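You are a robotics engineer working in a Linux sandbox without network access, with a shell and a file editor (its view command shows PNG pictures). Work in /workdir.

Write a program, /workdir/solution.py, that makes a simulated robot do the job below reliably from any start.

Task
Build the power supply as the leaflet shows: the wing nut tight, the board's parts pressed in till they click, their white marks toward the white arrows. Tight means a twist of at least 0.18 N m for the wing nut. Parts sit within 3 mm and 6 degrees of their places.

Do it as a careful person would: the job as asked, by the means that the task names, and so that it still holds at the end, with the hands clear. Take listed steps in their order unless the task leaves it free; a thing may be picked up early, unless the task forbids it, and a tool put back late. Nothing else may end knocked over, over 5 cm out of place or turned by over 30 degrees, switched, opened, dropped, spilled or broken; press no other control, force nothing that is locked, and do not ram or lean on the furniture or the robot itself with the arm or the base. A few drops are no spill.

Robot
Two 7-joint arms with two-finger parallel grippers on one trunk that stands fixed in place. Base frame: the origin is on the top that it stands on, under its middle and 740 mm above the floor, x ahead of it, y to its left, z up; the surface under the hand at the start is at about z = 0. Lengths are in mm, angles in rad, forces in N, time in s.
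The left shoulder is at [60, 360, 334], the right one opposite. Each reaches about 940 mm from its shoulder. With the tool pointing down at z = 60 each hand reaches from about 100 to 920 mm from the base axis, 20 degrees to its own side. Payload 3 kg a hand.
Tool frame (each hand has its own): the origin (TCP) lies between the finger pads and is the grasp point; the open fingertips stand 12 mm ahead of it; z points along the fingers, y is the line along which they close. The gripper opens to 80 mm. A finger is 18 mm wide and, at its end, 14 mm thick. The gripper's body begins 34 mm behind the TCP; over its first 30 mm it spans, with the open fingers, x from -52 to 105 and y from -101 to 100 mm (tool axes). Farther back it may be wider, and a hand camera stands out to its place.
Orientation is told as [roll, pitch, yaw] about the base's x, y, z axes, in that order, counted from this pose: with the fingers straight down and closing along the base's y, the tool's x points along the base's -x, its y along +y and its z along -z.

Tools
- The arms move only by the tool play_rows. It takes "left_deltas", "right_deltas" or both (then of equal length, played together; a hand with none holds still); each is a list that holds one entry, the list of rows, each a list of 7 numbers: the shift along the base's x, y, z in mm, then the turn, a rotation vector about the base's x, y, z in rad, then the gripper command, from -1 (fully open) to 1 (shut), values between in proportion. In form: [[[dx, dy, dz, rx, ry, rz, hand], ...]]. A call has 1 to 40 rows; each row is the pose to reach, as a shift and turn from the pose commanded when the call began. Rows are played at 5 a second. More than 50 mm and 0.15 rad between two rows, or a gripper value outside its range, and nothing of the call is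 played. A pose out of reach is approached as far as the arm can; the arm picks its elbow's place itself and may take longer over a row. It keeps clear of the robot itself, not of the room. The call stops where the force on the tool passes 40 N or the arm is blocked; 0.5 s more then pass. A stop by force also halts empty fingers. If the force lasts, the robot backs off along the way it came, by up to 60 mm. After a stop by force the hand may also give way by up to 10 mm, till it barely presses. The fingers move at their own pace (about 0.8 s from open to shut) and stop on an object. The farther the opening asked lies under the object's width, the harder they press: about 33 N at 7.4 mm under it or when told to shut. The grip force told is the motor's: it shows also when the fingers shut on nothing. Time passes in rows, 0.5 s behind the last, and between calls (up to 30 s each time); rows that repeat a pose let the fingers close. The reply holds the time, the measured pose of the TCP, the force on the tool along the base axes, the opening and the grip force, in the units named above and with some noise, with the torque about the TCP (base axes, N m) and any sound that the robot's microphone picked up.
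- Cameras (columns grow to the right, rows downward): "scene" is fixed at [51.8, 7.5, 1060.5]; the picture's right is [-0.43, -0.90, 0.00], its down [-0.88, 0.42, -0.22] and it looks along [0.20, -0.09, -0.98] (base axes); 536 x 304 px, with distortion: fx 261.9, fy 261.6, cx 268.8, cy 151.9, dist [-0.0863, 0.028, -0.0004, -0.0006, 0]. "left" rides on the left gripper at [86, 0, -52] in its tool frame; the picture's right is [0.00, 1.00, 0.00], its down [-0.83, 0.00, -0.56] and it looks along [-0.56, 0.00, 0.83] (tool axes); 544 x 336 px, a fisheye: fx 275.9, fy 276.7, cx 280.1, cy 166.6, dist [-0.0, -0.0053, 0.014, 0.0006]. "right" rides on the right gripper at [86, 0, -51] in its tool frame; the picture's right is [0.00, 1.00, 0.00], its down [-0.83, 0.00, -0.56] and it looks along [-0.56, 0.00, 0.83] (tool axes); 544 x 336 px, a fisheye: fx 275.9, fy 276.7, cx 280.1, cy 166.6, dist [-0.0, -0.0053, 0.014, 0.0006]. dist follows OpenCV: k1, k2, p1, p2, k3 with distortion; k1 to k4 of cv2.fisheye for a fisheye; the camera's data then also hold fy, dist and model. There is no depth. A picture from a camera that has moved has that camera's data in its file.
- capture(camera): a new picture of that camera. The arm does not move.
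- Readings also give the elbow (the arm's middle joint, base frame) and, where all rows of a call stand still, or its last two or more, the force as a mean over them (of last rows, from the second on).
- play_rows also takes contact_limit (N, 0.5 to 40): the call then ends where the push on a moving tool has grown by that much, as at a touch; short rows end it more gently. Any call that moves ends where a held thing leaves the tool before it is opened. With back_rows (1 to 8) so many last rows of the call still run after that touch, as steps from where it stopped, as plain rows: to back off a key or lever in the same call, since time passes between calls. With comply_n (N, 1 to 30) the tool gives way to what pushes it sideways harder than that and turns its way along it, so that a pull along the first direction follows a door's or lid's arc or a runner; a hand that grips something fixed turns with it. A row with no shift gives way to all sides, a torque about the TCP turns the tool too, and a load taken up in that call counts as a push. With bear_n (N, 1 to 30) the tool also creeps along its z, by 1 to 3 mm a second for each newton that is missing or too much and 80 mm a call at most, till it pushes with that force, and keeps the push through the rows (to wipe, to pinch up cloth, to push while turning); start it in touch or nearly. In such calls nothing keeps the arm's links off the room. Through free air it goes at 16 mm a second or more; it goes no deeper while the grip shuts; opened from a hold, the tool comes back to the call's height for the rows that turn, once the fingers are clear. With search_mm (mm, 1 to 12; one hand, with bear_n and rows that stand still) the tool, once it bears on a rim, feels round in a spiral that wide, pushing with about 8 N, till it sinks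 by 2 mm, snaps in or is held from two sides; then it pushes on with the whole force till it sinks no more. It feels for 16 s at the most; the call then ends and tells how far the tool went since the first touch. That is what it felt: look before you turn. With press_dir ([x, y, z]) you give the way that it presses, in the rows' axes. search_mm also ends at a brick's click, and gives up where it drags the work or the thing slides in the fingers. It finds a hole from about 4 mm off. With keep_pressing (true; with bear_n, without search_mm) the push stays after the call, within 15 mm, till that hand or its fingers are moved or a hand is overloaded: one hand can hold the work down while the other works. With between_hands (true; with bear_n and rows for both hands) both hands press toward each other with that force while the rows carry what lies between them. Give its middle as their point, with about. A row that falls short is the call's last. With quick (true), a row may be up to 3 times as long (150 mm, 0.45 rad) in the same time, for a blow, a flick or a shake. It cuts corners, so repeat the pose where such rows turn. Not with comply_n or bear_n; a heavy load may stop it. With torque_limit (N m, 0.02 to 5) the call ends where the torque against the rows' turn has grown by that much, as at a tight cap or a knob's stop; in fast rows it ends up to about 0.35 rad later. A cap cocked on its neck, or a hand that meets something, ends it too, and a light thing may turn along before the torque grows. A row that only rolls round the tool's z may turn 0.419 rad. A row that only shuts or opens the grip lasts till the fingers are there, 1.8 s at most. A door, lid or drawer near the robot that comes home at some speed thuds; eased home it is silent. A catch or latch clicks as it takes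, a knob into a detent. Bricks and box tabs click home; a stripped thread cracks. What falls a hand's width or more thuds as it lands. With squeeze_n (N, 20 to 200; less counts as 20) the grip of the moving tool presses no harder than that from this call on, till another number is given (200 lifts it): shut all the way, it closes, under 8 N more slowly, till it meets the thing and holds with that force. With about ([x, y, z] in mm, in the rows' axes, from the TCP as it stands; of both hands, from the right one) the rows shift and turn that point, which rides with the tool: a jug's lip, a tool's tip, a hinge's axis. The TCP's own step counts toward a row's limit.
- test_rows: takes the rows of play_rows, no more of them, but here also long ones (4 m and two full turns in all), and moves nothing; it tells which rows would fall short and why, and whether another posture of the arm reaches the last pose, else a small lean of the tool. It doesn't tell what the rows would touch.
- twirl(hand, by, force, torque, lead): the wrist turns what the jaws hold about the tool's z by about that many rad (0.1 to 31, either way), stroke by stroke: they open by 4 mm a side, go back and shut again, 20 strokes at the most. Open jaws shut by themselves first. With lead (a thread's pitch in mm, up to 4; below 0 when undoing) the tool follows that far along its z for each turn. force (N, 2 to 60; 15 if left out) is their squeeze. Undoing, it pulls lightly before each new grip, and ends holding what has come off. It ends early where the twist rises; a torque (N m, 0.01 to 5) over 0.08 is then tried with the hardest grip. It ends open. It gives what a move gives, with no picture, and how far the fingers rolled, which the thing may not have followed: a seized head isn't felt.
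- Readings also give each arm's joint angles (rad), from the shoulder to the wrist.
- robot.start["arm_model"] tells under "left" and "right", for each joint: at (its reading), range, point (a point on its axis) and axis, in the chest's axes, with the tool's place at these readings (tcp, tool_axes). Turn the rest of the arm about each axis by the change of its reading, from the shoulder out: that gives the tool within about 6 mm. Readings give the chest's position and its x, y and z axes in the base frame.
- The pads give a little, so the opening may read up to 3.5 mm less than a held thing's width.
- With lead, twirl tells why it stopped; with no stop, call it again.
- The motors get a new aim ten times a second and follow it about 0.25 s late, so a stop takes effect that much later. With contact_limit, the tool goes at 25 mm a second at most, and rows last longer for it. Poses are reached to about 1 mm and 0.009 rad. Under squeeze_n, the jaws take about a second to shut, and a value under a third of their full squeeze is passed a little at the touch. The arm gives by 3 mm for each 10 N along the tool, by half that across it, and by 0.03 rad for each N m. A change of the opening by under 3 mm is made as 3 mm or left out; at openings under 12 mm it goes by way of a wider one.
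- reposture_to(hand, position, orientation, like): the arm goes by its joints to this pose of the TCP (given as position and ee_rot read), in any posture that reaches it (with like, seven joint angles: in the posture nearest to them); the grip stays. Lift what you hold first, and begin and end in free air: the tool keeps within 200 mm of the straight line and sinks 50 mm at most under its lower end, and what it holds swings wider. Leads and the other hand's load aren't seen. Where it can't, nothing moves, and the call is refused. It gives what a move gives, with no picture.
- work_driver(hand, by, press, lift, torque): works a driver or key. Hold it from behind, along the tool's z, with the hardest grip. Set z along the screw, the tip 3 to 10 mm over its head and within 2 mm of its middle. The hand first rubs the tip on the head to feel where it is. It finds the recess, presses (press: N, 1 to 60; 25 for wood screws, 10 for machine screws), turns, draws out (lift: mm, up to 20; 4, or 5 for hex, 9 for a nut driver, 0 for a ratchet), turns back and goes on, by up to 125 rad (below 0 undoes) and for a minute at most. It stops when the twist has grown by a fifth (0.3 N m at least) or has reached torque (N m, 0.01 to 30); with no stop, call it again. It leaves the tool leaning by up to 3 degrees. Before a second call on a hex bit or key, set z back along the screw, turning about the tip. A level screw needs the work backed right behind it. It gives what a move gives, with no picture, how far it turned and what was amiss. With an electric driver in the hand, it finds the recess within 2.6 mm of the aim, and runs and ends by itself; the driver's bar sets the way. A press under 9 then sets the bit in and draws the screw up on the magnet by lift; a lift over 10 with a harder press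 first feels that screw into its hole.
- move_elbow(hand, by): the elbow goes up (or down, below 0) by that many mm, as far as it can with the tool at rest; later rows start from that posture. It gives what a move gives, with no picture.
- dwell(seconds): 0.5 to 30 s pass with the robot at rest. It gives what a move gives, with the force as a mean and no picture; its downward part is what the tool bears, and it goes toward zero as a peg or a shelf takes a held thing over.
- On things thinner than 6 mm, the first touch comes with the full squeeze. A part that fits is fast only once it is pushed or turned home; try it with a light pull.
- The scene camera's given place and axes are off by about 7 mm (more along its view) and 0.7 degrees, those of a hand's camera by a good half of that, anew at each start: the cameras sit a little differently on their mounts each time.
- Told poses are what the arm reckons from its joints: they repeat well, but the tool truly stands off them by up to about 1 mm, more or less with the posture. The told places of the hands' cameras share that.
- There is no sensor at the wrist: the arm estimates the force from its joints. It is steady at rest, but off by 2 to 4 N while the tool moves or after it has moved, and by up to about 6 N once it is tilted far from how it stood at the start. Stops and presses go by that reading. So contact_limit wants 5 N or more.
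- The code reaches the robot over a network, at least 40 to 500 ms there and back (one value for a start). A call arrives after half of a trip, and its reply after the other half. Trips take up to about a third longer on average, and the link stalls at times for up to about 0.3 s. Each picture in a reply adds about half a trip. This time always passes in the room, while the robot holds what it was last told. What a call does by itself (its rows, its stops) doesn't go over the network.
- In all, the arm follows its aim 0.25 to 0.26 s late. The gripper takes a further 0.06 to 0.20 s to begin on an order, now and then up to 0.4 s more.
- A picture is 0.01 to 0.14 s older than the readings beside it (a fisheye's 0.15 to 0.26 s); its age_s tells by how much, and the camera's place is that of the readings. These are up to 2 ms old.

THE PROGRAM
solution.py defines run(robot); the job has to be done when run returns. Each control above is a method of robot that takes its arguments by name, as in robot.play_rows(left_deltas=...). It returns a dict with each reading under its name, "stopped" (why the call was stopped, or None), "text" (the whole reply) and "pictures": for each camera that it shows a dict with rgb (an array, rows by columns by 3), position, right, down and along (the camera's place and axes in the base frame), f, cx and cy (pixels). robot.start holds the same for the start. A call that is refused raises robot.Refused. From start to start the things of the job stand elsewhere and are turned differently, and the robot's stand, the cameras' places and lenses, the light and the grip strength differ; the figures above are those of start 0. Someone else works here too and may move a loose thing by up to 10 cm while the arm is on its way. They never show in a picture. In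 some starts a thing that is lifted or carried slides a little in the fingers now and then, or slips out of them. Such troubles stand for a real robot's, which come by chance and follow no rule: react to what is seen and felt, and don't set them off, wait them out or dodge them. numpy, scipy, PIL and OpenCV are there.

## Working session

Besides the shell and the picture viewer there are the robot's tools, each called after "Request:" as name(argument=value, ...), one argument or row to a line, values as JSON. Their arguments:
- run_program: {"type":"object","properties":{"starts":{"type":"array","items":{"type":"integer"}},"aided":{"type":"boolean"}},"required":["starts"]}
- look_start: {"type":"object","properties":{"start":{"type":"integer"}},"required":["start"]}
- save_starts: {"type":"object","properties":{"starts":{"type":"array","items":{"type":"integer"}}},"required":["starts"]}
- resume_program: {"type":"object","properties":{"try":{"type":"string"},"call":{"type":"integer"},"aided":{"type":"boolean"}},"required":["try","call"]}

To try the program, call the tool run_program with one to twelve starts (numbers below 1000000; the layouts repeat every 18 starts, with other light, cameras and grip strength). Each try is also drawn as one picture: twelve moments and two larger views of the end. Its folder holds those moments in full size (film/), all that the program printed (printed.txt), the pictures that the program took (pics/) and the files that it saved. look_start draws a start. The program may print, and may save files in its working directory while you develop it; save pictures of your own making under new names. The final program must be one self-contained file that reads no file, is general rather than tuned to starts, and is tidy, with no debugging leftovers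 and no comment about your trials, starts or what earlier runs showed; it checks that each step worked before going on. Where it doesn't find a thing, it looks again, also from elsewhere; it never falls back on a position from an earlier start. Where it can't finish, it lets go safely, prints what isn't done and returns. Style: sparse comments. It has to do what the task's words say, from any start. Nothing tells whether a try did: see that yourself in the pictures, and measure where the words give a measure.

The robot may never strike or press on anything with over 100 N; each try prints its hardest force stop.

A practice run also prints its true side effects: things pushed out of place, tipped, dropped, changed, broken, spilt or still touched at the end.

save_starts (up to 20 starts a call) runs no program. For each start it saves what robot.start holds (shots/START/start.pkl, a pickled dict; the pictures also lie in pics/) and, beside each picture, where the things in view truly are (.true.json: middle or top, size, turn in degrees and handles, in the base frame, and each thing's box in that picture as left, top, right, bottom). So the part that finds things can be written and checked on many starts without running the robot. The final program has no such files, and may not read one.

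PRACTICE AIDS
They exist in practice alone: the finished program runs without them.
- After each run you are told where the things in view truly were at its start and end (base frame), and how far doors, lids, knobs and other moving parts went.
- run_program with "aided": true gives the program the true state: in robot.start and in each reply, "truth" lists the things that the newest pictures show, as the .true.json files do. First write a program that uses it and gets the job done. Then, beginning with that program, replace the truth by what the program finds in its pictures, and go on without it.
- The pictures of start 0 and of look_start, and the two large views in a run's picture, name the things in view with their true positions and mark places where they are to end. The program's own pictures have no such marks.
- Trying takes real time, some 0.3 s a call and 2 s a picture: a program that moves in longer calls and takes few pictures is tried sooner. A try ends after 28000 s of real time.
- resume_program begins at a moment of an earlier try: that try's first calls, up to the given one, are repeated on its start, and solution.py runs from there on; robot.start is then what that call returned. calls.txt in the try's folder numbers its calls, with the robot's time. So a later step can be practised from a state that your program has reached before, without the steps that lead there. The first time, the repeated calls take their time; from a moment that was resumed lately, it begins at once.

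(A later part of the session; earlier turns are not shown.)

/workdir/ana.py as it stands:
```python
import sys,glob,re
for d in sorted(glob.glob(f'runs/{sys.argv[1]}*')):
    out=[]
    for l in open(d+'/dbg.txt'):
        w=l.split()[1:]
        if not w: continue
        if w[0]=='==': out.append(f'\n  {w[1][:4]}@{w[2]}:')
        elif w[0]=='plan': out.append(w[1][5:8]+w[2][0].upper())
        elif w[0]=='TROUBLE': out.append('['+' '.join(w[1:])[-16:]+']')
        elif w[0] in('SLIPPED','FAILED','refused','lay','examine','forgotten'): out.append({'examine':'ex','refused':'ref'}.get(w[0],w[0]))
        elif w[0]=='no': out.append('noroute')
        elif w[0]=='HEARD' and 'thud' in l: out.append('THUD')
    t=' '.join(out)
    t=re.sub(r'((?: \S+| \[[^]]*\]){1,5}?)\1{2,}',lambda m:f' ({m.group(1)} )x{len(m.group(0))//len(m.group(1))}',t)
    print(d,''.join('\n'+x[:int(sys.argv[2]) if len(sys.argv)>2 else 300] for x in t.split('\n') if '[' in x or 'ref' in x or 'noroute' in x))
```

Request:
run_program(
  starts=[50,56,57,61,62,65],
  aided=true,
)

```text
start 50: the program ran to its end; ended at 1599 s after 849 calls; force stops 0; side effects: none; picture: runs/037_start50/film.png
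truly, at the start (base frame, mm): transformer seat middle [62.0, 188.0, 8.0], turned 59.0 degrees; toroid transformer middle [406.0, 319.0, 14.0], turned 89.0 degrees; clamp disc middle [423.0, 141.0, 8.0], turned 14.0 degrees; can capacitor middle [314.0, -418.0, 13.0], turned -78.0 degrees; can capacitor middle [405.0, -414.0, 13.0], turned -91.0 degrees; regulator card middle [198.0, -308.0, 35.0], turned -78.0 degrees; heat sink middle [301.0, -192.0, 11.0], turned -132.0 degrees; cartridge fuse middle [451.0, -232.0, 5.0], turned -152.0 degrees; plug-in relay middle [405.0, -62.0, 14.0], turned -43.0 degrees; pointer knob middle [392.0, -184.0, 10.0], turned 109.0 degrees; terminal plug middle [179.0, -171.0, 8.0], turned -141.0 degrees; power supply leaflet middle [579.0, 89.0, 133.0], turned -90.0 degrees; power supply chassis middle [285.0, 20.0, 30.0], turned -90.0 degrees
truly, at the end (base frame, mm): transformer seat middle [285.0, 131.0, 16.0], turned -4.0 degrees; toroid transformer middle [285.0, 131.0, 26.0], turned 56.0 degrees; clamp disc middle [285.0, 131.0, 41.0], turned -16.0 degrees; wing nut middle [284.0, 131.0, 57.0], turned -134.0 degrees; can capacitor middle [321.0, 1.0, 40.0], turned -90.0 degrees; can capacitor middle [321.0, 53.0, 40.0], turned -90.0 degrees; regulator card middle [319.0, -51.0, 41.0], turned -90.0 degrees; heat sink middle [321.0, -105.0, 31.0], turned 90.0 degrees; cartridge fuse middle [249.0, 54.0, 30.0], turned -90.0 degrees; plug-in relay middle [249.0, 1.0, 36.0], turned -90.0 degrees; pointer knob middle [249.0, -51.0, 35.0], turned -91.0 degrees; terminal plug middle [249.0, -105.0, 31.0], turned -90.0 degrees
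The power supply is built.
end 1002.9334497451782 247.43297441 1599.3

start 56: the program ran to its end; ended at 1700 s after 864 calls; force stops 0; side effects: none; picture: runs/037_start56/film.png
truly, at the start (base frame, mm): transformer seat middle [381.0, 259.0, 8.0], turned 14.0 degrees; toroid transformer middle [290.0, 140.0, 14.0], turned -106.0 degrees; clamp disc middle [497.0, 302.0, 8.0], turned 46.0 degrees; wing nut middle [133.0, -35.0, 7.0], turned 92.0 degrees; can capacitor middle [419.0, 48.0, 13.0], turned 49.0 degrees; can capacitor middle [104.0, -224.0, 13.0], turned -158.0 degrees; regulator card middle [261.0, -345.0, 35.0], turned -91.0 degrees; heat sink middle [132.0, -149.0, 11.0], turned 92.0 degrees; cartridge fuse middle [159.0, -464.0, 5.0], turned 117.0 degrees; plug-in relay middle [325.0, -534.0, 14.0], turned 88.0 degrees; pointer knob middle [502.0, -393.0, 10.0], turned -6.0 degrees; terminal plug middle [386.0, -259.0, 8.0], turned -76.0 degrees; power supply leaflet middle [571.0, 5.0, 133.0], turned -89.0 degrees; parts holder middle [264.0, -373.0, 11.0], turned -91.0 degrees
truly, at the end (base frame, mm): transformer seat middle [286.0, 32.0, 16.0], turned -77.0 degrees; toroid transformer middle [285.0, 32.0, 26.0], turned 165.0 degrees; clamp disc middle [285.0, 32.0, 41.0], turned 75.0 degrees; wing nut middle [285.0, 32.0, 57.0], turned 106.0 degrees; can capacitor middle [321.0, -46.0, 40.0], turned -90.0 degrees; can capacitor middle [321.0, -98.0, 40.0], turned -90.0 degrees; regulator card middle [319.0, -150.0, 41.0], turned -90.0 degrees; heat sink middle [321.0, -204.0, 31.0], turned -90.0 degrees; cartridge fuse middle [249.0, -45.0, 30.0], turned 90.0 degrees; plug-in relay middle [249.0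, -98.0, 36.0], turned -90.0 degrees; pointer knob middle [249.0, -150.0, 35.0], turned -93.0 degrees; terminal plug middle [249.0, -204.0, 31.0], turned -90.0 degrees
The power supply is built.
end 1057.0271534919739 241.130201427 1699.5

start 57: the program ran to its end; ended at 1279 s after 705 calls; force stops 0; side effects: none; picture: runs/037_start57/film.png
truly, at the start (base frame, mm): transformer seat middle [196.0, 264.0, 8.0], turned 125.0 degrees; toroid transformer middle [353.0, 283.0, 14.0], turned 166.0 degrees; clamp disc middle [564.0, 366.0, 8.0], turned 171.0 degrees; wing nut middle [308.0, 378.0, 7.0], turned -143.0 degrees; can capacitor middle [546.0, -396.0, 13.0], turned 60.0 degrees; can capacitor middle [175.0, -266.0, 13.0], turned 97.0 degrees; regulator card middle [317.0, -275.0, 35.0], turned -83.0 degrees; heat sink middle [447.0, -44.0, 11.0], turned 81.0 degrees; cartridge fuse middle [431.0, -164.0, 5.0], turned -176.0 degrees; plug-in relay middle [441.0, -286.0, 14.0], turned -178.0 degrees; pointer knob middle [533.0, -322.0, 10.0], turned 170.0 degrees; terminal plug middle [235.0, -24.0, 8.0], turned 67.0 degrees; power supply leaflet middle [590.0, -12.0, 133.0], turned -92.0 degrees; parts holder middle [323.0, -303.0, 11.0], turned -83.0 degrees
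truly, at the end (base frame, mm): transformer seat middle [336.0, 132.0, 16.0], turned -55.0 degrees; toroid transformer middle [336.0, 132.0, 26.0], turned 104.0 degrees; clamp disc middle [336.0, 132.0, 41.0], turned 81.0 degrees; wing nut middle [335.0, 132.0, 57.0], turned 132.0 degrees; can capacitor middle [371.0, 54.0, 40.0], turned -90.0 degrees; can capacitor middle [371.0, 2.0, 40.0], turned -90.0 degrees; regulator card middle [369.0, -50.0, 41.0], turned -90.0 degrees; heat sink middle [371.0, -104.0, 31.0], turned 90.0 degrees; cartridge fuse middle [299.0, 55.0, 30.0], turned -90.0 degrees; plug-in relay middle [299.0, 2.0, 36.0], turned -90.0 degrees; pointer knob middle [299.0, -50.0, 35.0], turned -91.0 degrees; terminal plug middle [299.0, -104.0, 31.0], turned -90.0 degrees
The power supply is built.
end 811.1823348999023 167.135886238 1278.7

start 61: the program ran to its end; ended at 1430 s after 711 calls; force stops 0; side effects: none; picture: runs/037_start61/film.png
truly, at the start (base frame, mm): transformer seat middle [318.0, 323.0, 8.0], turned -49.0 degrees; toroid transformer middle [511.0, 280.0, 14.0], turned 80.0 degrees; clamp disc middle [520.0, 18.0, 8.0], turned -156.0 degrees; wing nut middle [406.0, 229.0, 7.0], turned 41.0 degrees; can capacitor middle [520.0, -375.0, 13.0], turned 55.0 degrees; can capacitor middle [211.0, 0.0, 13.0], turned -83.0 degrees; regulator card middle [422.0, -278.0, 35.0], turned -93.0 degrees; heat sink middle [535.0, -186.0, 11.0], turned 18.0 degrees; cartridge fuse middle [292.0, -335.0, 5.0], turned 38.0 degrees; plug-in relay middle [463.0, -274.0, 18.0], turned -7.0 degrees; pointer knob middle [621.0, -328.0, 10.0], turned -149.0 degrees; terminal plug middle [290.0, -387.0, 8.0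], turned 120.0 degrees; power supply leaflet middle [674.0, 0.0, 133.0], turned -90.0 degrees; power supply chassis middle [385.0, 20.0, 30.0], turned -90.0 degrees; parts holder middle [423.0, -306.0, 11.0], turned -93.0 degrees
truly, at the end (base frame, mm): transformer seat middle [385.0, 130.0, 16.0], turned -170.0 degrees; toroid transformer middle [386.0, 130.0, 26.0], turned 19.0 degrees; clamp disc middle [385.0, 130.0, 41.0], turned 170.0 degrees; wing nut middle [385.0, 130.0, 57.0], turned -86.0 degrees; can capacitor middle [418.0, -1.0, 40.0], turned -91.0 degrees; can capacitor middle [419.0, 51.0, 40.0], turned -92.0 degrees; regulator card middle [414.0, -52.0, 41.0], turned -91.0 degrees; heat sink middle [415.0, -107.0, 31.0], turned 89.0 degrees; cartridge fuse middle [347.0, 54.0, 30.0], turned -91.0 degrees; plug-in relay middle [346.0, 1.0, 36.0], turned -91.0 degrees; pointer knob middle [345.0, -51.0, 35.0], turned -90.0 degrees; terminal plug middle [343.0, -105.0, 31.0], turned -91.0 degrees
The power supply is built.
end 892.8305037021637 192.197214369 1430.3

start 62: the program ran to its end; ended at 3004 s after 1418 calls; force stops 0; side effects: none; picture: runs/037_start62/film.png
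truly, at the start (base frame, mm): transformer seat middle [105.0, 240.0, 8.0], turned 71.0 degrees; toroid transformer middle [356.0, 388.0, 14.0], turned 101.0 degrees; clamp disc middle [523.0, 229.0, 8.0], turned 156.0 degrees; wing nut middle [546.0, 353.0, 7.0], turned 16.0 degrees; can capacitor middle [173.0, -281.0, 13.0], turned 105.0 degrees; regulator card middle [257.0, -267.0, 35.0], turned -90.0 degrees; heat sink middle [367.0, -266.0, 11.0], turned -99.0 degrees; cartridge fuse middle [306.0, -314.0, 5.0], turned -61.0 degrees; plug-in relay middle [269.0, -424.0, 19.0], turned -78.0 degrees; pointer knob middle [529.0, -375.0, 10.0], turned 44.0 degrees; power supply leaflet middle [559.0, -47.0, 133.0], turned -84.0 degrees; parts holder middle [260.0, -295.0, 11.0], turned -90.0 degrees
truly, at the end (base frame, mm): transformer seat middle [285.0, 132.0, 16.0], turned 59.0 degrees; toroid transformer middle [286.0, 132.0, 26.0], turned -134.0 degrees; clamp disc middle [285.0, 132.0, 41.0], turned -146.0 degrees; wing nut middle [284.0, 131.0, 57.0], turned 67.0 degrees; can capacitor middle [321.0, 1.0, 40.0], turned -89.0 degrees; regulator card middle [319.0, -51.0, 41.0], turned -90.0 degrees; heat sink middle [321.0, -105.0, 31.0], turned 90.0 degrees; cartridge fuse middle [249.0, 54.0, 30.0], turned 90.0 degrees; plug-in relay middle [249.0, 1.0, 36.0], turned -90.0 degrees; pointer knob middle [249.0, -51.0, 35.0], turned -90.0 degrees; terminal plug middle [249.0, -105.0, 31.0], turned -90.0 degrees
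The power supply is built.
end 1732.4141912460327 588.952025135 3004.0

start 65: the program ran to its end; ended at 1661 s after 835 calls; force stops 0; side effects: none; picture: runs/037_start65/film.png
truly, at the start (base frame, mm): transformer seat middle [525.0, 260.0, 8.0], turned 55.0 degrees; toroid transformer middle [150.0, 177.0, 14.0], turned -3.0 degrees; clamp disc middle [325.0, 247.0, 8.0], turned -71.0 degrees; wing nut middle [345.0, 452.0, 7.0], turned 176.0 degrees; can capacitor middle [111.0, -62.0, 13.0], turned 112.0 degrees; can capacitor middle [122.0, -153.0, 13.0], turned -40.0 degrees; regulator card middle [257.0, -267.0, 35.0], turned -90.0 degrees; heat sink middle [411.0, -208.0, 11.0], turned -119.0 degrees; cartridge fuse middle [432.0, -95.0, 5.0], turned 48.0 degrees; plug-in relay middle [187.0, -221.0, 14.0], turned 88.0 degrees; pointer knob middle [322.0, -353.0, 10.0], turned -1.0 degrees; terminal plug middle [310.0, -278.0, 8.0], turned 8.0 degrees; power supply leaflet middle [562.0, -74.0, 133.0], turned -90.0 degrees; power supply chassis middle [285.0, 20.0, 30.0], turned -90.0 degrees; parts holder middle [260.0, -295.0, 11.0], turned -90.0 degrees
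truly, at the end (base frame, mm): transformer seat middle [285.0, 131.0, 16.0], turned -4.0 degrees; toroid transformer middle [286.0, 131.0, 26.0], turned -93.0 degrees; clamp disc middle [285.0, 131.0, 41.0], turned -158.0 degrees; wing nut middle [284.0, 131.0, 57.0], turned -154.0 degrees; can capacitor middle [321.0, 53.0, 40.0], turned -89.0 degrees; can capacitor middle [321.0, 1.0, 40.0], turned -90.0 degrees; regulator card middle [318.0, -51.0, 41.0], turned -90.0 degrees; heat sink middle [321.0, -105.0, 31.0], turned -90.0 degrees; cartridge fuse middle [249.0, 54.0, 30.0], turned -90.0 degrees; plug-in relay middle [249.0, 1.0, 36.0], turned -90.0 degrees; pointer knob middle [249.0, -51.0, 35.0], turned -87.0 degrees; terminal plug middle [249.0, -105.0, 31.0], turned -90.0 degrees
The power supply is built.
end 994.3758449554443 210.638282603 1660.5
```

```bash
cd /workdir; python ana.py 037 400; grep -h "^  . board" runs/037_start61/dbg.txt | awk '{gsub(/[][]/," "); if ($4*$4+$5*$5>2.0 || $9*$9>0.2) print}' | head
```

```text
runs/037_start50 
  capa@173: hanR ref ref 
  plug@235: hanR ref
runs/037_start56 
  toro@41: fitL ref 
  capa@108: hanR ref 
  sink@126: hanR [the wrong end up] lay hanL lay hanL 
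  fuse@201: movR lay ref fitR 
  rela@222: hanR ( ref )x3 
  knob@229: fitR ref 
runs/037_start57 
  toro@44: fitL ref 
  disc@52: fitL ref 
runs/037_start61 
  seat@34: fitL ref 
  fuse@158: fitR ref 
runs/037_start62 
  seat@33: movR lay fitR [slid in the jaws] ex 
  nut@96: staL [it has gone] [not where it was] movL lay staL [slid in the jaws] ex lay fitR 
  capa@162: movR lay hanR SLIPPED [ out of the jaws] hanR 
  capa@237: ( ref )x3 movL [slid in the jaws] ref ex lay hanL 
  card@519: fitL [slid in the jaws] ex 
  fuse@538: movR [slid in the jaws] ex lay fitR 
runs/037_start65 
  capa@94: hanR ref [slid in the jaws] ex 
  capa@118: hanR ref 
  sink@133: hanR [the wrong end up] 
  fuse@159: movR [t as they should] fitR 
  . board 0.84  -2.89 -2.14  0.02  0.09 -0.06 -1.24 
```

```bash
cd /workdir && cp -r src old/src13 && python fin.py && wc -l solution.py && grep -n "truth\|open(\|pickle\|dbg\|DEBUG" solution.py | head -20; sed -n 1,80p solution.py
```

```text
lines 2600 unused [] long []
odds_table {'row'}
2600 solution.py
"""Builds the power supply with two arms, guided by the hand cameras. Lengths are in mm."""
from contextlib import suppress
from dataclasses import dataclass, field
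from functools import cache, cached_property, partial
from itertools import chain

import cv2
import numpy as np
from scipy import ndimage
from scipy.optimize import least_squares, linear_sum_assignment
from scipy.spatial.transform import Rotation

HANDS = ("left", "right")
UP = np.array([0.0, 0.0, 1.0])


class Failure(Exception):
    """The job cannot be finished."""


class Trouble(Exception):
    """A step did not work."""


class Lost(Trouble):
    """A part is not where it was thought to be."""


class Refusal(Trouble):
    """The robot did not take a call."""


# ---------------------------------------------------------------- poses (4 x 4 matrices)

def pose(position=(0, 0, 0), axes=np.eye(3)):
    result = np.eye(4)
    result[:3, :3], result[:3, 3] = axes, position
    return result


def shift(x=0.0, y=0.0, z=0.0):
    return pose((x, y, z))


def turn(axes, degrees):
    return pose(axes=Rotation.from_euler(axes, degrees, degrees=True).as_matrix())


def twist(six):
    return pose(six[:3], Rotation.from_rotvec(six[3:6]).as_matrix())


def inverse(frame):
    return pose(-frame[:3, :3].T @ frame[:3, 3], frame[:3, :3].T)


def carry(frame, points):
    return np.asarray(points) @ frame[:3, :3].T + frame[:3, 3]


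def unit(vectors):
    return vectors / (np.linalg.norm(vectors, axis=-1, keepdims=True) + 1e-12)


def grid(*axes):
    return np.stack(np.meshgrid(*axes), -1).reshape(-1, len(axes))


def gap(first, second):
    """Distance in mm and angle in degrees between two poses."""
    step = inverse(first) @ second
    return np.linalg.norm(step[:3, 3]), np.degrees(Rotation.from_matrix(step[:3, :3]).magnitude())


def heading(vector):
    return np.degrees(np.arctan2(vector[1], vector[0]))


def lean(frame):
    return np.degrees(np.arccos(np.clip(frame[2, 2], -1, 1)))
```

Request:
run_program(
  starts=[72,73,74,75,76,77],
)

```text
start 72: the program ran to its end; ended at 1439 s after 739 calls; force stops 0; side effects: none; picture: runs/038_start72/film.png
truly, at the start (base frame, mm): transformer seat middle [231.0, 24.0, 8.0], turned 139.0 degrees; toroid transformer middle [536.0, 197.0, 14.0], turned 49.0 degrees; clamp disc middle [346.0, 183.0, 8.0], turned -91.0 degrees; can capacitor middle [512.0, -295.0, 13.0], turned -115.0 degrees; can capacitor middle [538.0, -52.0, 13.0], turned 71.0 degrees; regulator card middle [417.0, -403.0, 35.0], turned -90.0 degrees; heat sink middle [320.0, -553.0, 11.0], turned -148.0 degrees; cartridge fuse middle [486.0, -549.0, 5.0], turned -155.0 degrees; plug-in relay middle [264.0, -340.0, 14.0], turned 25.0 degrees; pointer knob middle [462.0, -286.0, 10.0], turned -93.0 degrees; terminal plug middle [552.0, -516.0, 8.0], turned -17.0 degrees; power supply leaflet middle [671.0, -143.0, 133.0], turned -88.0 degrees; parts holder middle [420.0, -431.0, 11.0], turned -90.0 degrees; power supply chassis middle [385.0, -80.0, 30.0], turned -90.0 degrees
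truly, at the end (base frame, mm): transformer seat middle [386.0, 32.0, 16.0], turned 167.0 degrees; toroid transformer middle [386.0, 32.0, 26.0], turned -12.0 degrees; clamp disc middle [386.0, 32.0, 41.0], turned 159.0 degrees; wing nut middle [386.0, 32.0, 57.0], turned 109.0 degrees; can capacitor middle [422.0, -46.0, 40.0], turned -89.0 degrees; can capacitor middle [423.0, -98.0, 40.0], turned -89.0 degrees; regulator card middle [421.0, -150.0, 41.0], turned -89.0 degrees; heat sink middle [424.0, -204.0, 31.0], turned 91.0 degrees; cartridge fuse middle [350.0, -46.0, 30.0], turned -90.0 degrees; plug-in relay middle [351.0, -99.0, 36.0], turned -89.0 degrees; pointer knob middle [351.0, -150.0, 35.0], turned -91.0 degrees; terminal plug middle [352.0, -205.0, 31.0], turned -89.0 degrees
The power supply is built.

start 73: the program ran to its end; ended at 1422 s after 722 calls; force stops 1, the hardest at 40 N; side effects: none; picture: runs/038_start73/film.png
truly, at the start (base frame, mm): transformer seat middle [465.0, 452.0, 8.0], turned 172.0 degrees; toroid transformer middle [196.0, 138.0, 14.0], turned -172.0 degrees; clamp disc middle [428.0, 262.0, 8.0], turned 26.0 degrees; wing nut middle [607.0, 292.0, 7.0], turned 82.0 degrees; can capacitor middle [607.0, -318.0, 13.0], turned -22.0 degrees; can capacitor middle [516.0, -355.0, 13.0], turned -137.0 degrees; regulator card middle [400.0, -265.0, 35.0], turned -98.0 degrees; heat sink middle [372.0, -451.0, 11.0], turned 170.0 degrees; cartridge fuse middle [255.0, -150.0, 5.0], turned 30.0 degrees; plug-in relay middle [266.0, -375.0, 14.0], turned 73.0 degrees; pointer knob middle [530.0, -260.0, 10.0], turned 169.0 degrees; terminal plug middle [530.0, -163.0, 8.0], turned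 162.0 degrees; power supply leaflet middle [662.0, 2.0, 133.0], turned -89.0 degrees; parts holder middle [399.0, -293.0, 11.0], turned -98.0 degrees; power supply chassis middle [385.0, 20.0, 30.0], turned -90.0 degrees
truly, at the end (base frame, mm): transformer seat middle [386.0, 132.0, 16.0], turned 82.0 degrees; toroid transformer middle [387.0, 132.0, 26.0], turned 100.0 degrees; clamp disc middle [386.0, 132.0, 41.0], turned -65.0 degrees; wing nut middle [385.0, 132.0, 57.0], turned -67.0 degrees; can capacitor middle [421.0, 2.0, 40.0], turned -89.0 degrees; can capacitor middle [421.0, 54.0, 40.0], turned -90.0 degrees; regulator card middle [419.0, -50.0, 41.0], turned -90.0 degrees; heat sink middle [421.0, -104.0, 31.0], turned 90.0 degrees; cartridge fuse middle [349.0, 55.0, 30.0], turned -90.0 degrees; plug-in relay middle [349.0, 2.0, 36.0], turned -90.0 degrees; pointer knob middle [349.0, -50.0, 35.0], turned -90.0 degrees; terminal plug middle [349.0, -104.0, 31.0], turned -90.0 degrees
The power supply is built.

start 74: the program ran to its end; ended at 2181 s after 1090 calls; force stops 0; side effects: none; picture: runs/038_start74/film.png
truly, at the start (base frame, mm): transformer seat middle [381.0, 259.0, 8.0], turned 14.0 degrees; toroid transformer middle [290.0, 140.0, 14.0], turned -106.0 degrees; clamp disc middle [497.0, 302.0, 8.0], turned 46.0 degrees; wing nut middle [133.0, -35.0, 7.0], turned 92.0 degrees; can capacitor middle [419.0, 48.0, 13.0], turned 49.0 degrees; can capacitor middle [104.0, -224.0, 13.0], turned -158.0 degrees; regulator card middle [261.0, -345.0, 35.0], turned -91.0 degrees; heat sink middle [132.0, -149.0, 11.0], turned 92.0 degrees; cartridge fuse middle [159.0, -464.0, 5.0], turned 117.0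 degrees; plug-in relay middle [325.0, -534.0, 14.0], turned 88.0 degrees; pointer knob middle [502.0, -393.0, 10.0], turned -6.0 degrees; terminal plug middle [386.0, -259.0, 8.0], turned -76.0 degrees; power supply leaflet middle [571.0, 5.0, 133.0], turned -89.0 degrees; power supply chassis middle [285.0, -80.0, 30.0], turned -90.0 degrees; parts holder middle [264.0, -373.0, 11.0], turned -91.0 degrees
truly, at the end (base frame, mm): transformer seat middle [285.0, 29.0, 16.0], turned -77.0 degrees; toroid transformer middle [285.0, 29.0, 26.0], turned -165.0 degrees; clamp disc middle [285.0, 29.0, 41.0], turned 70.0 degrees; wing nut middle [284.0, 30.0, 57.0], turned 1.0 degrees; can capacitor middle [320.0, -48.0, 40.0], turned -90.0 degrees; can capacitor middle [320.0, -100.0, 40.0], turned -90.0 degrees; regulator card middle [318.0, -152.0, 41.0], turned -90.0 degrees; heat sink middle [321.0, -206.0, 31.0], turned 90.0 degrees; cartridge fuse middle [248.0, -48.0, 30.0], turned 90.0 degrees; plug-in relay middle [248.0, -100.0, 36.0], turned -90.0 degrees; pointer knob middle [249.0, -152.0, 35.0], turned -90.0 degrees; terminal plug middle [249.0, -206.0, 34.0], turned -90.0 degrees
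The power supply is built.

start 75: the program ran to its end; ended at 1289 s after 718 calls; force stops 1, the hardest at 40 N; side effects: none; picture: runs/038_start75/film.png
truly, at the start (base frame, mm): transformer seat middle [196.0, 264.0, 8.0], turned 125.0 degrees; toroid transformer middle [353.0, 283.0, 14.0], turned 166.0 degrees; clamp disc middle [564.0, 366.0, 8.0], turned 171.0 degrees; wing nut middle [308.0, 378.0, 7.0], turned -143.0 degrees; can capacitor middle [546.0, -396.0, 13.0], turned 60.0 degrees; can capacitor middle [175.0, -266.0, 13.0], turned 97.0 degrees; regulator card middle [317.0, -275.0, 35.0], turned -83.0 degrees; heat sink middle [447.0, -44.0, 11.0], turned 81.0 degrees; cartridge fuse middle [431.0, -164.0, 5.0], turned -176.0 degrees; plug-in relay middle [441.0, -286.0, 14.0], turned -178.0 degrees; pointer knob middle [533.0, -322.0, 10.0], turned 170.0 degrees; terminal plug middle [235.0, -24.0, 8.0], turned 67.0 degrees; power supply leaflet middle [590.0, -12.0, 133.0], turned -92.0 degrees; parts holder middle [323.0, -303.0, 11.0], turned -83.0 degrees
truly, at the end (base frame, mm): transformer seat middle [336.0, 131.0, 16.0], turned -54.0 degrees; toroid transformer middle [336.0, 131.0, 26.0], turned 45.0 degrees; clamp disc middle [335.0, 131.0, 41.0], turned 76.0 degrees; wing nut middle [335.0, 132.0, 57.0], turned -109.0 degrees; can capacitor middle [371.0, 2.0, 40.0], turned -90.0 degrees; can capacitor middle [371.0, 54.0, 40.0], turned -90.0 degrees; regulator card middle [369.0, -50.0, 41.0], turned -90.0 degrees; heat sink middle [371.0, -104.0, 31.0], turned 90.0 degrees; cartridge fuse middle [299.0, 55.0, 30.0], turned -90.0 degrees; plug-in relay middle [299.0, 2.0, 36.0], turned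 -90.0 degrees; pointer knob middle [299.0, -50.0, 35.0], turned -91.0 degrees; terminal plug middle [299.0, -104.0, 31.0], turned -90.0 degrees
The power supply is built.

start 76: the program ran to its end; ended at 1541 s after 747 calls; force stops 1, the hardest at 40 N; side effects: none; picture: runs/038_start76/film.png
truly, at the start (base frame, mm): transformer seat middle [400.0, 422.0, 8.0], turned -179.0 degrees; toroid transformer middle [259.0, 367.0, 14.0], turned -52.0 degrees; clamp disc middle [375.0, 259.0, 8.0], turned -73.0 degrees; wing nut middle [218.0, -11.0, 7.0], turned 73.0 degrees; can capacitor middle [526.0, -177.0, 13.0], turned 146.0 degrees; can capacitor middle [520.0, 8.0, 13.0], turned 159.0 degrees; regulator card middle [346.0, -266.0, 35.0], turned -83.0 degrees; heat sink middle [592.0, -216.0, 11.0], turned -62.0 degrees; cartridge fuse middle [540.0, -403.0, 5.0], turned 98.0 degrees; plug-in relay middle [504.0, -132.0, 14.0], turned 96.0 degrees; pointer knob middle [502.0, -314.0, 10.0], turned 92.0 degrees; terminal plug middle [259.0, -197.0, 8.0], turned 52.0 degrees; power supply leaflet middle [672.0, 55.0, 133.0], turned -90.0 degrees; parts holder middle [352.0, -293.0, 11.0], turned -83.0 degrees; power supply chassis middle [385.0, 20.0, 30.0], turned -90.0 degrees
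truly, at the end (base frame, mm): transformer seat middle [382.0, 133.0, 16.0], turned 93.0 degrees; toroid transformer middle [383.0, 134.0, 26.0], turned 158.0 degrees; clamp disc middle [382.0, 133.0, 41.0], turned 168.0 degrees; wing nut middle [382.0, 133.0, 57.0], turned 80.0 degrees; can capacitor middle [419.0, 3.0, 40.0], turned -89.0 degrees; can capacitor middle [419.0, 55.0, 40.0], turned -89.0 degrees; regulator card middle [418.0, -48.0, 41.0], turned -89.0 degrees; heat sink middle [421.0, -103.0, 31.0], turned 91.0 degrees; cartridge fuse middle [347.0, 55.0, 30.0], turned -89.0 degrees; plug-in relay middle [348.0, 2.0, 36.0], turned -89.0 degrees; pointer knob middle [348.0, -50.0, 35.0], turned -93.0 degrees; terminal plug middle [349.0, -104.0, 31.0], turned -89.0 degrees
The power supply is built.

start 77: the program ran to its end; ended at 1478 s after 742 calls; force stops 0; side effects: none; picture: runs/038_start77/film.png
truly, at the start (base frame, mm): toroid transformer middle [634.0, 255.0, 14.0], turned -22.0 degrees; clamp disc middle [421.0, 231.0, 8.0], turned 20.0 degrees; wing nut middle [348.0, 172.0, 7.0], turned 151.0 degrees; can capacitor middle [235.0, -334.0, 13.0], turned 40.0 degrees; can capacitor middle [545.0, -388.0, 13.0], turned 52.0 degrees; regulator card middle [357.0, -317.0, 35.0], turned -90.0 degrees; heat sink middle [467.0, -229.0, 11.0], turned 105.0 degrees; cartridge fuse middle [294.0, -508.0, 5.0], turned -121.0 degrees; plug-in relay middle [535.0, -451.0, 14.0], turned -32.0 degrees; pointer knob middle [293.0, -378.0, 10.0], turned 29.0 degrees; terminal plug middle [264.0, -240.0, 8.0], turned 166.0 degrees; parts holder middle [360.0, -345.0, 11.0], turned -90.0 degrees; power supply leaflet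 middle [662.0, -74.0, 133.0], turned -89.0 degrees; power supply chassis middle [385.0, -30.0, 30.0], turned -90.0 degrees
truly, at the end (base frame, mm): transformer seat middle [386.0, 82.0, 16.0], turned 2.0 degrees; toroid transformer middle [386.0, 81.0, 26.0], turned 97.0 degrees; clamp disc middle [386.0, 82.0, 41.0], turned 21.0 degrees; wing nut middle [385.0, 82.0, 57.0], turned -80.0 degrees; can capacitor middle [421.0, 4.0, 40.0], turned -90.0 degrees; can capacitor middle [420.0, -48.0, 40.0], turned -90.0 degrees; regulator card middle [418.0, -100.0, 41.0], turned -91.0 degrees; heat sink middle [420.0, -154.0, 31.0], turned 90.0 degrees; cartridge fuse middle [349.0, 5.0, 30.0], turned -90.0 degrees; plug-in relay middle [348.0, -48.0, 36.0], turned -90.0 degrees; pointer knob middle [348.0, -100.0, 35.0], turned -91.0 degrees; terminal plug middle [348.0, -154.0, 31.0], turned -90.0 degrees
The power supply is built.
```

```bash
cd /workdir && ls runs/038_start74 | head; tail -70 runs/038_start74/calls.txt | cut -c1-260
```

```text
calls.txt
film
film.png
pics
printed.txt
solution.py
1013 2044.3 s capture
1014 2047.1 s reposture_to
1015 2047.4 s capture
1016 2049.1 s reposture_to
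1017 2049.3 s capture
1018 2060.0 s reposture_to
1019 2062.1 s reposture_to
1020 2065.2 s reposture_to
1021 2067.3 s reposture_to
1022 2070.0 s reposture_to
1023 2070.3 s capture
1024 2073.6 s reposture_to
1025 2073.8 s capture
1026 2079.6 s reposture_to
1027 2079.9 s capture
1028 2083.3 s reposture_to
1029 2083.6 s capture
1030 2090.7 s play_rows
1031 2095.3 s reposture_to
1032 2095.6 s capture
1033 2097.3 s play_rows
1034 2097.6 s capture
1035 2099.8 s play_rows
1036 2101.5 s play_rows
1037 2101.8 s capture
1038 2103.6 s play_rows
1039 2105.0 s play_rows
1040 2106.6 s play_rows
1041 2106.8 s capture
1042 2110.2 s play_rows
1043 2112.9 s reposture_to
1044 2115.5 s reposture_to
1045 2118.2 s reposture_to
1046 2118.5 s capture
1047 2122.2 s reposture_to
1048 2125.7 s reposture_to
1049 2127.0 s play_rows
1050 2127.3 s capture
1051 2128.9 s play_rows
1052 2129.2 s capture
1053 2131.4 s play_rows
1054 2133.2 s play_rows
1055 2133.5 s capture
1056 2135.4 s play_rows
1057 2137.0 s play_rows
1058 2138.6 s play_rows
1059 2140.2 s play_rows
1060 2142.3 s reposture_to
1061 2144.3 s reposture_to
1062 2147.2 s reposture_to
1063 2147.5 s capture
1064 2150.6 s reposture_to
1065 2152.8 s reposture_to
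1066 2154.4 s reposture_to
1067 2156.0 s reposture_to
1068 2156.3 s capture
1069 2158.3 s play_rows
1070 2158.6 s capture
1071 2160.4 s play_rows
1072 2162.3 s play_rows
1073 2165.2 s play_rows
1074 2166.5 s play_rows
1075 2168.1 s play_rows
1076 2169.6 s play_rows
1077 2170.9 s play_rows
1078 2171.2 s capture
1079 2174.0 s reposture_to
1080 2176.6 s reposture_to
1081 2178.5 s reposture_to
1082 2180.5 s reposture_to
```

```bash
cd /workdir && cat src/80_fitting.py
```

```text
# ---------------------------------------------------------------- fitting

class Assembly(Handling):
    """Puts the parts in their places."""

    def build(self):
        try:
            self.persist(self.survey, lambda: self.first_views)
            for part in self.parts:
                debug("==", part.name, round(time.process_time()), self.reply["time"])
                self.persist(lambda: self.advance(part), lambda: part.fitted is not None)
        except Failure as failure:
            print(f"Stopped: {failure}.")
        self.finish()

    def finish(self):
        """Lays down what is still held, clears the hands and tells what is not done."""
        for _ in range(3):
            with suppress(Trouble):
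                self.stand_back()
                for arm in self.arms:
                    if arm.load:
                        self.lay_down(arm)
                    self.park(arm)
                break
        undone = [f"{part.name} ({part.fault or 'not fitted'})" for part in self.parts if part.fitted is None or part.fault]
        print("Not done: " + ", ".join(undone) if undone else "The power supply is built.")

    def persist(self, step, done):
        """Repeats a step until it is done, standing back after each trouble."""
        reason, troubled = "it took too many steps", False
        for _ in range(MOST_STEPS):
            try:
                if troubled:
                    self.stand_back()
                troubled = False
                step()
            except (Trouble, IndexError, ValueError) as trouble:
                debug("TROUBLE", trouble if isinstance(trouble, Trouble) else traceback.format_exc())
                reason, troubled = trouble, True
            if done():
                return
        raise Failure(reason)

    def advance(self, part):
        """Takes the next step that brings the part nearer to its place."""
        arm = next((arm for arm in self.arms if arm.load), None)
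        if arm is None:
            return self.search(part) if part.place is None else self.fetch(part)
        if arm.load.doubtful:
            return self.examine(arm)
        if arm.load.misfits < 2 or part.name == "card":
            way = self.fitting_way(arm, arm.load)
            if way:
                return self.fit(arm, *way[1:])
            if part.name != "nut" and self.hand_over(arm):
                return None
        return self.lay_down(arm)

    def stand_back(self):
        """Draws the hands back from whatever they are near, an empty one first."""
        for arm in sorted(self.arms, key=lambda arm: arm.load is not None):
            if self.clearance(arm, arm.joints)[0] < 12:
                self.glide(arm, arm.aim @ shift(z=-70), 15)
            if not arm.load:
                self.park(arm)

    def fit(self, arm, home, postures):
        load, part, kind = arm.load, arm.load.part, arm.load.part.kind
        TAG[0] = "fit " + part.name
        in_board = inverse(self.board) @ home

        def goal(height):
            return self.board @ shift(z=height) @ in_board @ inverse(load.held)

        if not self.reach(arm, [goal(kind.travel + 50)], postures):
            load.misfits += 1
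            raise Trouble("the hand does not get above its socket")
        try:
            for height in (5, 3):
                self.sight(arm, self.check_load(arm))
                if self.room_at_home(part, goal(0), load.width)[0] < -1:
                    load.misfits += 1
                    raise Trouble("the fingers have no room at its socket")
                self.move(arm, goal(kind.travel + height))
        except Lost:
            if arm.load:
                self.stand_back()
                self.take_stock(self.overview(0))
            raise
        self.clicked = False
        seated = {"nut": self.screw, "seat": self.thread, "toroid": self.thread, "disc": self.thread}.get(part.name, self.press)
        if not seated(arm, goal):
            self.glide(arm, goal(kind.travel + 30), 10)
            raise Trouble("it did not go home")
        arm.load, part.fitted = None, in_board
        self.jaws(arm, self.room_at_home(part, goal(0), load.width)[1])
        self.glide(arm, shift(z=20) @ arm.aim, 10)
        self.glide(arm, shift(z=50) @ arm.aim)
        if part.name != "nut":
            self.verify(arm, part)

    def height(self, arm):
        """How far the held part is above its place."""
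        return (inverse(self.board) @ arm.tool @ arm.load.held)[2, 3] - arm.load.part.kind.seated

    def lower(self, arm, goal, depth, push):
        """Lowers the part to that height, feeling for the way in if it lands on a rim."""
        travel = arm.load.part.kind.travel
        for _ in range(3):
            self.glide(arm, goal(depth), 2, contact_limit=8)
            debug("touch", self.height(arm), (inverse(goal(0)) @ arm.tool)[:2, 3], arm.force, said(self))
            if self.height(arm) < max(travel - 2.5, 0) and arm.load.part.socket != "stud" or self.height(arm) < depth + 4:
                break
            before = self.height(arm)
            self.play(arm, [arm.aim] * 4, bear_n=push, search_mm=3, press_dir=[0, 0, -1])
            debug("search", self.height(arm), (inverse(goal(0)) @ arm.tool)[:2, 3], arm.force, said(self))
            self.relieve(arm)
            if self.height(arm) > before - 1.5 or self.clicked or self.height(arm) < depth + 4:
                break
            self.board = shift(*(arm.tool - goal(0))[:2, 3]) @ self.board

    def relieve(self, arm):
        """Takes back the push that stays in the arm's give after a press."""
        for _ in range(2):
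            if arm.force[2] > 7:
                self.play(arm, [shift(z=0.3 * arm.force[2] - 0.5) @ arm.aim] * 3)
                debug("relieve", arm.force)
            arm.aim = arm.tool

    def thread(self, arm, goal):
        self.lower(arm, goal, -1.5, 12)
        return self.height(arm) < 4 or self.misfit(arm)

    def press(self, arm, goal):
        load = arm.load
        if load.spins_freely and not load.shows_mark:
            self.align_mark(arm, goal)
        self.lower(arm, goal, -2, 20)
        for _ in range(2):
            if self.height(arm) < load.part.kind.travel - 1.5 or self.clicked:
                self.play(arm, [arm.aim] * 10, bear_n=30, press_dir=[0, 0, -1])
                debug("press", self.height(arm), (inverse(goal(0)) @ arm.tool)[:2, 3], arm.force, arm.opening, said(self))
                self.relieve(arm)
            if self.clicked:
                if load.part.name == "card":
                    self.straighten(arm, goal)
                return True
        depth = self.height(arm)
        if not self.glide(arm, shift(z=8) @ arm.aim, 1, contact_limit=10) and depth < 2.5:
            debug("fast", self.height(arm), arm.force)
            self.glide(arm, goal(depth), 1, contact_limit=10)
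            return True
        if depth < 2.5 and any(turned[2, 2] < 0 for turned in load.part.kind.alike):
            self.glide(arm, goal(load.part.kind.travel + 30), 5)
            if inverse(load.held)[2, 2] < 0:
                load.held = load.held @ INVERTED
            load.part.tried = True
            raise Trouble("it is the wrong end up")
        return self.misfit(arm)

    def straighten(self, arm, goal):
        """Takes back what the arm gave sideways under the push, since the card leans with it in its slot."""
        across = self.board[:3, 0]
        for _ in range(3):
            drift = (arm.tool - goal(0))[:3, 3] @ across
            if abs(drift) > 1.2 and abs(arm.force @ across) < 13:
                self.glide(arm, shift(*-drift * across) @ arm.aim, 0.5)
                debug("straighten", drift, (arm.tool - goal(0))[:2, 3], arm.force)

    def align_mark(self, arm, goal):
        """Stands the part loosely in its socket to read from above the mark that the hand hides, and turns it right."""
        load, part = arm.load, arm.load.part
        self.lower(arm, goal, 2.5, 8)
        grip, height = arm.aim, self.height(arm)
        if self.clicked or height > part.kind.travel - 3:
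            return
        arm.load, part.place = None, grip @ load.held
        self.jaws(arm, self.room_at_home(part, goal(0), load.width)[1])
        self.move(arm, shift(z=70) @ grip, 15)
        view = self.look(arm)
        place = refine([view], part.kind.shape, part.place, (1, 1, 2, 0.02, 0.02, 0.03), (6, 4, 2), "other")[0]
        spin = heading((inverse(part.place) @ read_spin(view, part.kind, place, (1, 1, 1)))[:, 0])
        debug("align", height, spin, heading(part.place[:, 0]) + spin - 90, truly(part, place))
        self.move(arm, grip, 15)
        self.jaws(arm, 0)
        arm.load, part.place, load.held = load, None, load.held @ turn("z", spin)
        if abs(spin) > 15:
            self.glide(arm, shift(z=part.kind.travel + 30) @ grip, 10)
            raise Trouble("its mark points elsewhere")
        self.move(arm, goal(height), 2)

    def misfit(self, arm):
        arm.load.doubtful, arm.load.misfits = True, arm.load.misfits + 1
        return False

    def screw(self, arm, goal):
        """Sets the nut on the stud and turns it by half turns, gripping it anew for each, until it is tight."""
        load = arm.load
        self.lower(arm, goal, 3, 12)
        if not 3.5 < self.height(arm) < 8.3:
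            return self.misfit(arm)
        start, height = arm.aim, self.height(arm)
        hub = pose(carry(self.board, (*SOCKETS["stud"], load.part.kind.seated + 6.5)),
                   (turn("z", heading(start[:, 0]) - 180) @ DOWN)[:3, :3])
        for _ in range(MOST_STROKES):
            if self.tighten(arm, start):
                return True
            height = max(height - PITCH / 2, 0)
            start = shift(z=height) @ hub
            self.jaws(arm, 46)
            self.play(arm, [start @ turn("z", angle) for angle in (*np.linspace(180, 0, 9), 0)])
            self.jaws(arm, 0)
            debug("stroke", height, arm.opening)
            if arm.opening < load.width - 5:
                break
        held, arm.load = arm.opening > load.width - 5, None
        self.jaws(arm, 46)
        self.glide(arm, shift(z=60) @ arm.aim)
        raise Failure("it does not get tight") if held else Lost("it has fallen off the stud")

    def tighten(self, arm, start):
        """Turns the nut by half a turn or until it is tight. The twist reads unsteadily, so a stop is checked."""
        def at(angle):
            return shift(z=-PITCH * angle / 360) @ start @ turn("z", angle)

        angle = 0
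        while angle < 175:
            if not self.play(arm, [at(each) for each in (*np.arange(angle + 9, 180, 9), 180)], torque_limit=0.45):
                return False
            angle, twists = (heading((inverse(start) @ arm.tool)[:, 0]) + 90) % 360 - 90, []
            for _ in range(3):
                angle += 3
                self.play(arm, [at(angle)] * 3)
                twists.append(arm.moment[2])
            debug("twist", angle, twists, arm.opening, said(self))
            if np.mean(twists) > 0.42:
                return True
        return False

    def verify(self, arm, part):
        """Looks whether the part sits in its place; if it does not seem so, from other sides too."""
        views, kind = [self.look(arm)], part.kind
        self.sight(arm, views[0])
        place = self.board @ part.fitted
        for again in (False, True):
            views = self.close_views(part, place)[0] if again else hide(views, self.in_the_way(part))
            found, share = refine(views, kind.shape, place, (1, 1, 2, 0.02, 0.02, 0.03), (6, 4, 2), "other")
            distance, angle = gap(place, read_marks(views, kind, found, MARK_MARGIN))
            debug("fitted", share, distance, angle, degs(inverse(place) @ found), truly(part, place))
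            if share > 0.45 and distance < 3 and (angle < 6 or kind.round):
                return
        if share < 0.35 and not self.clicked:
            part.fitted = None
            raise Lost("it is not in its place")
        part.fault = f"seems {distance:.0f} mm and {angle:.0f} degrees off its place"


MOST_STEPS, MOST_STROKES, PITCH = 24, 34, 0.8
```

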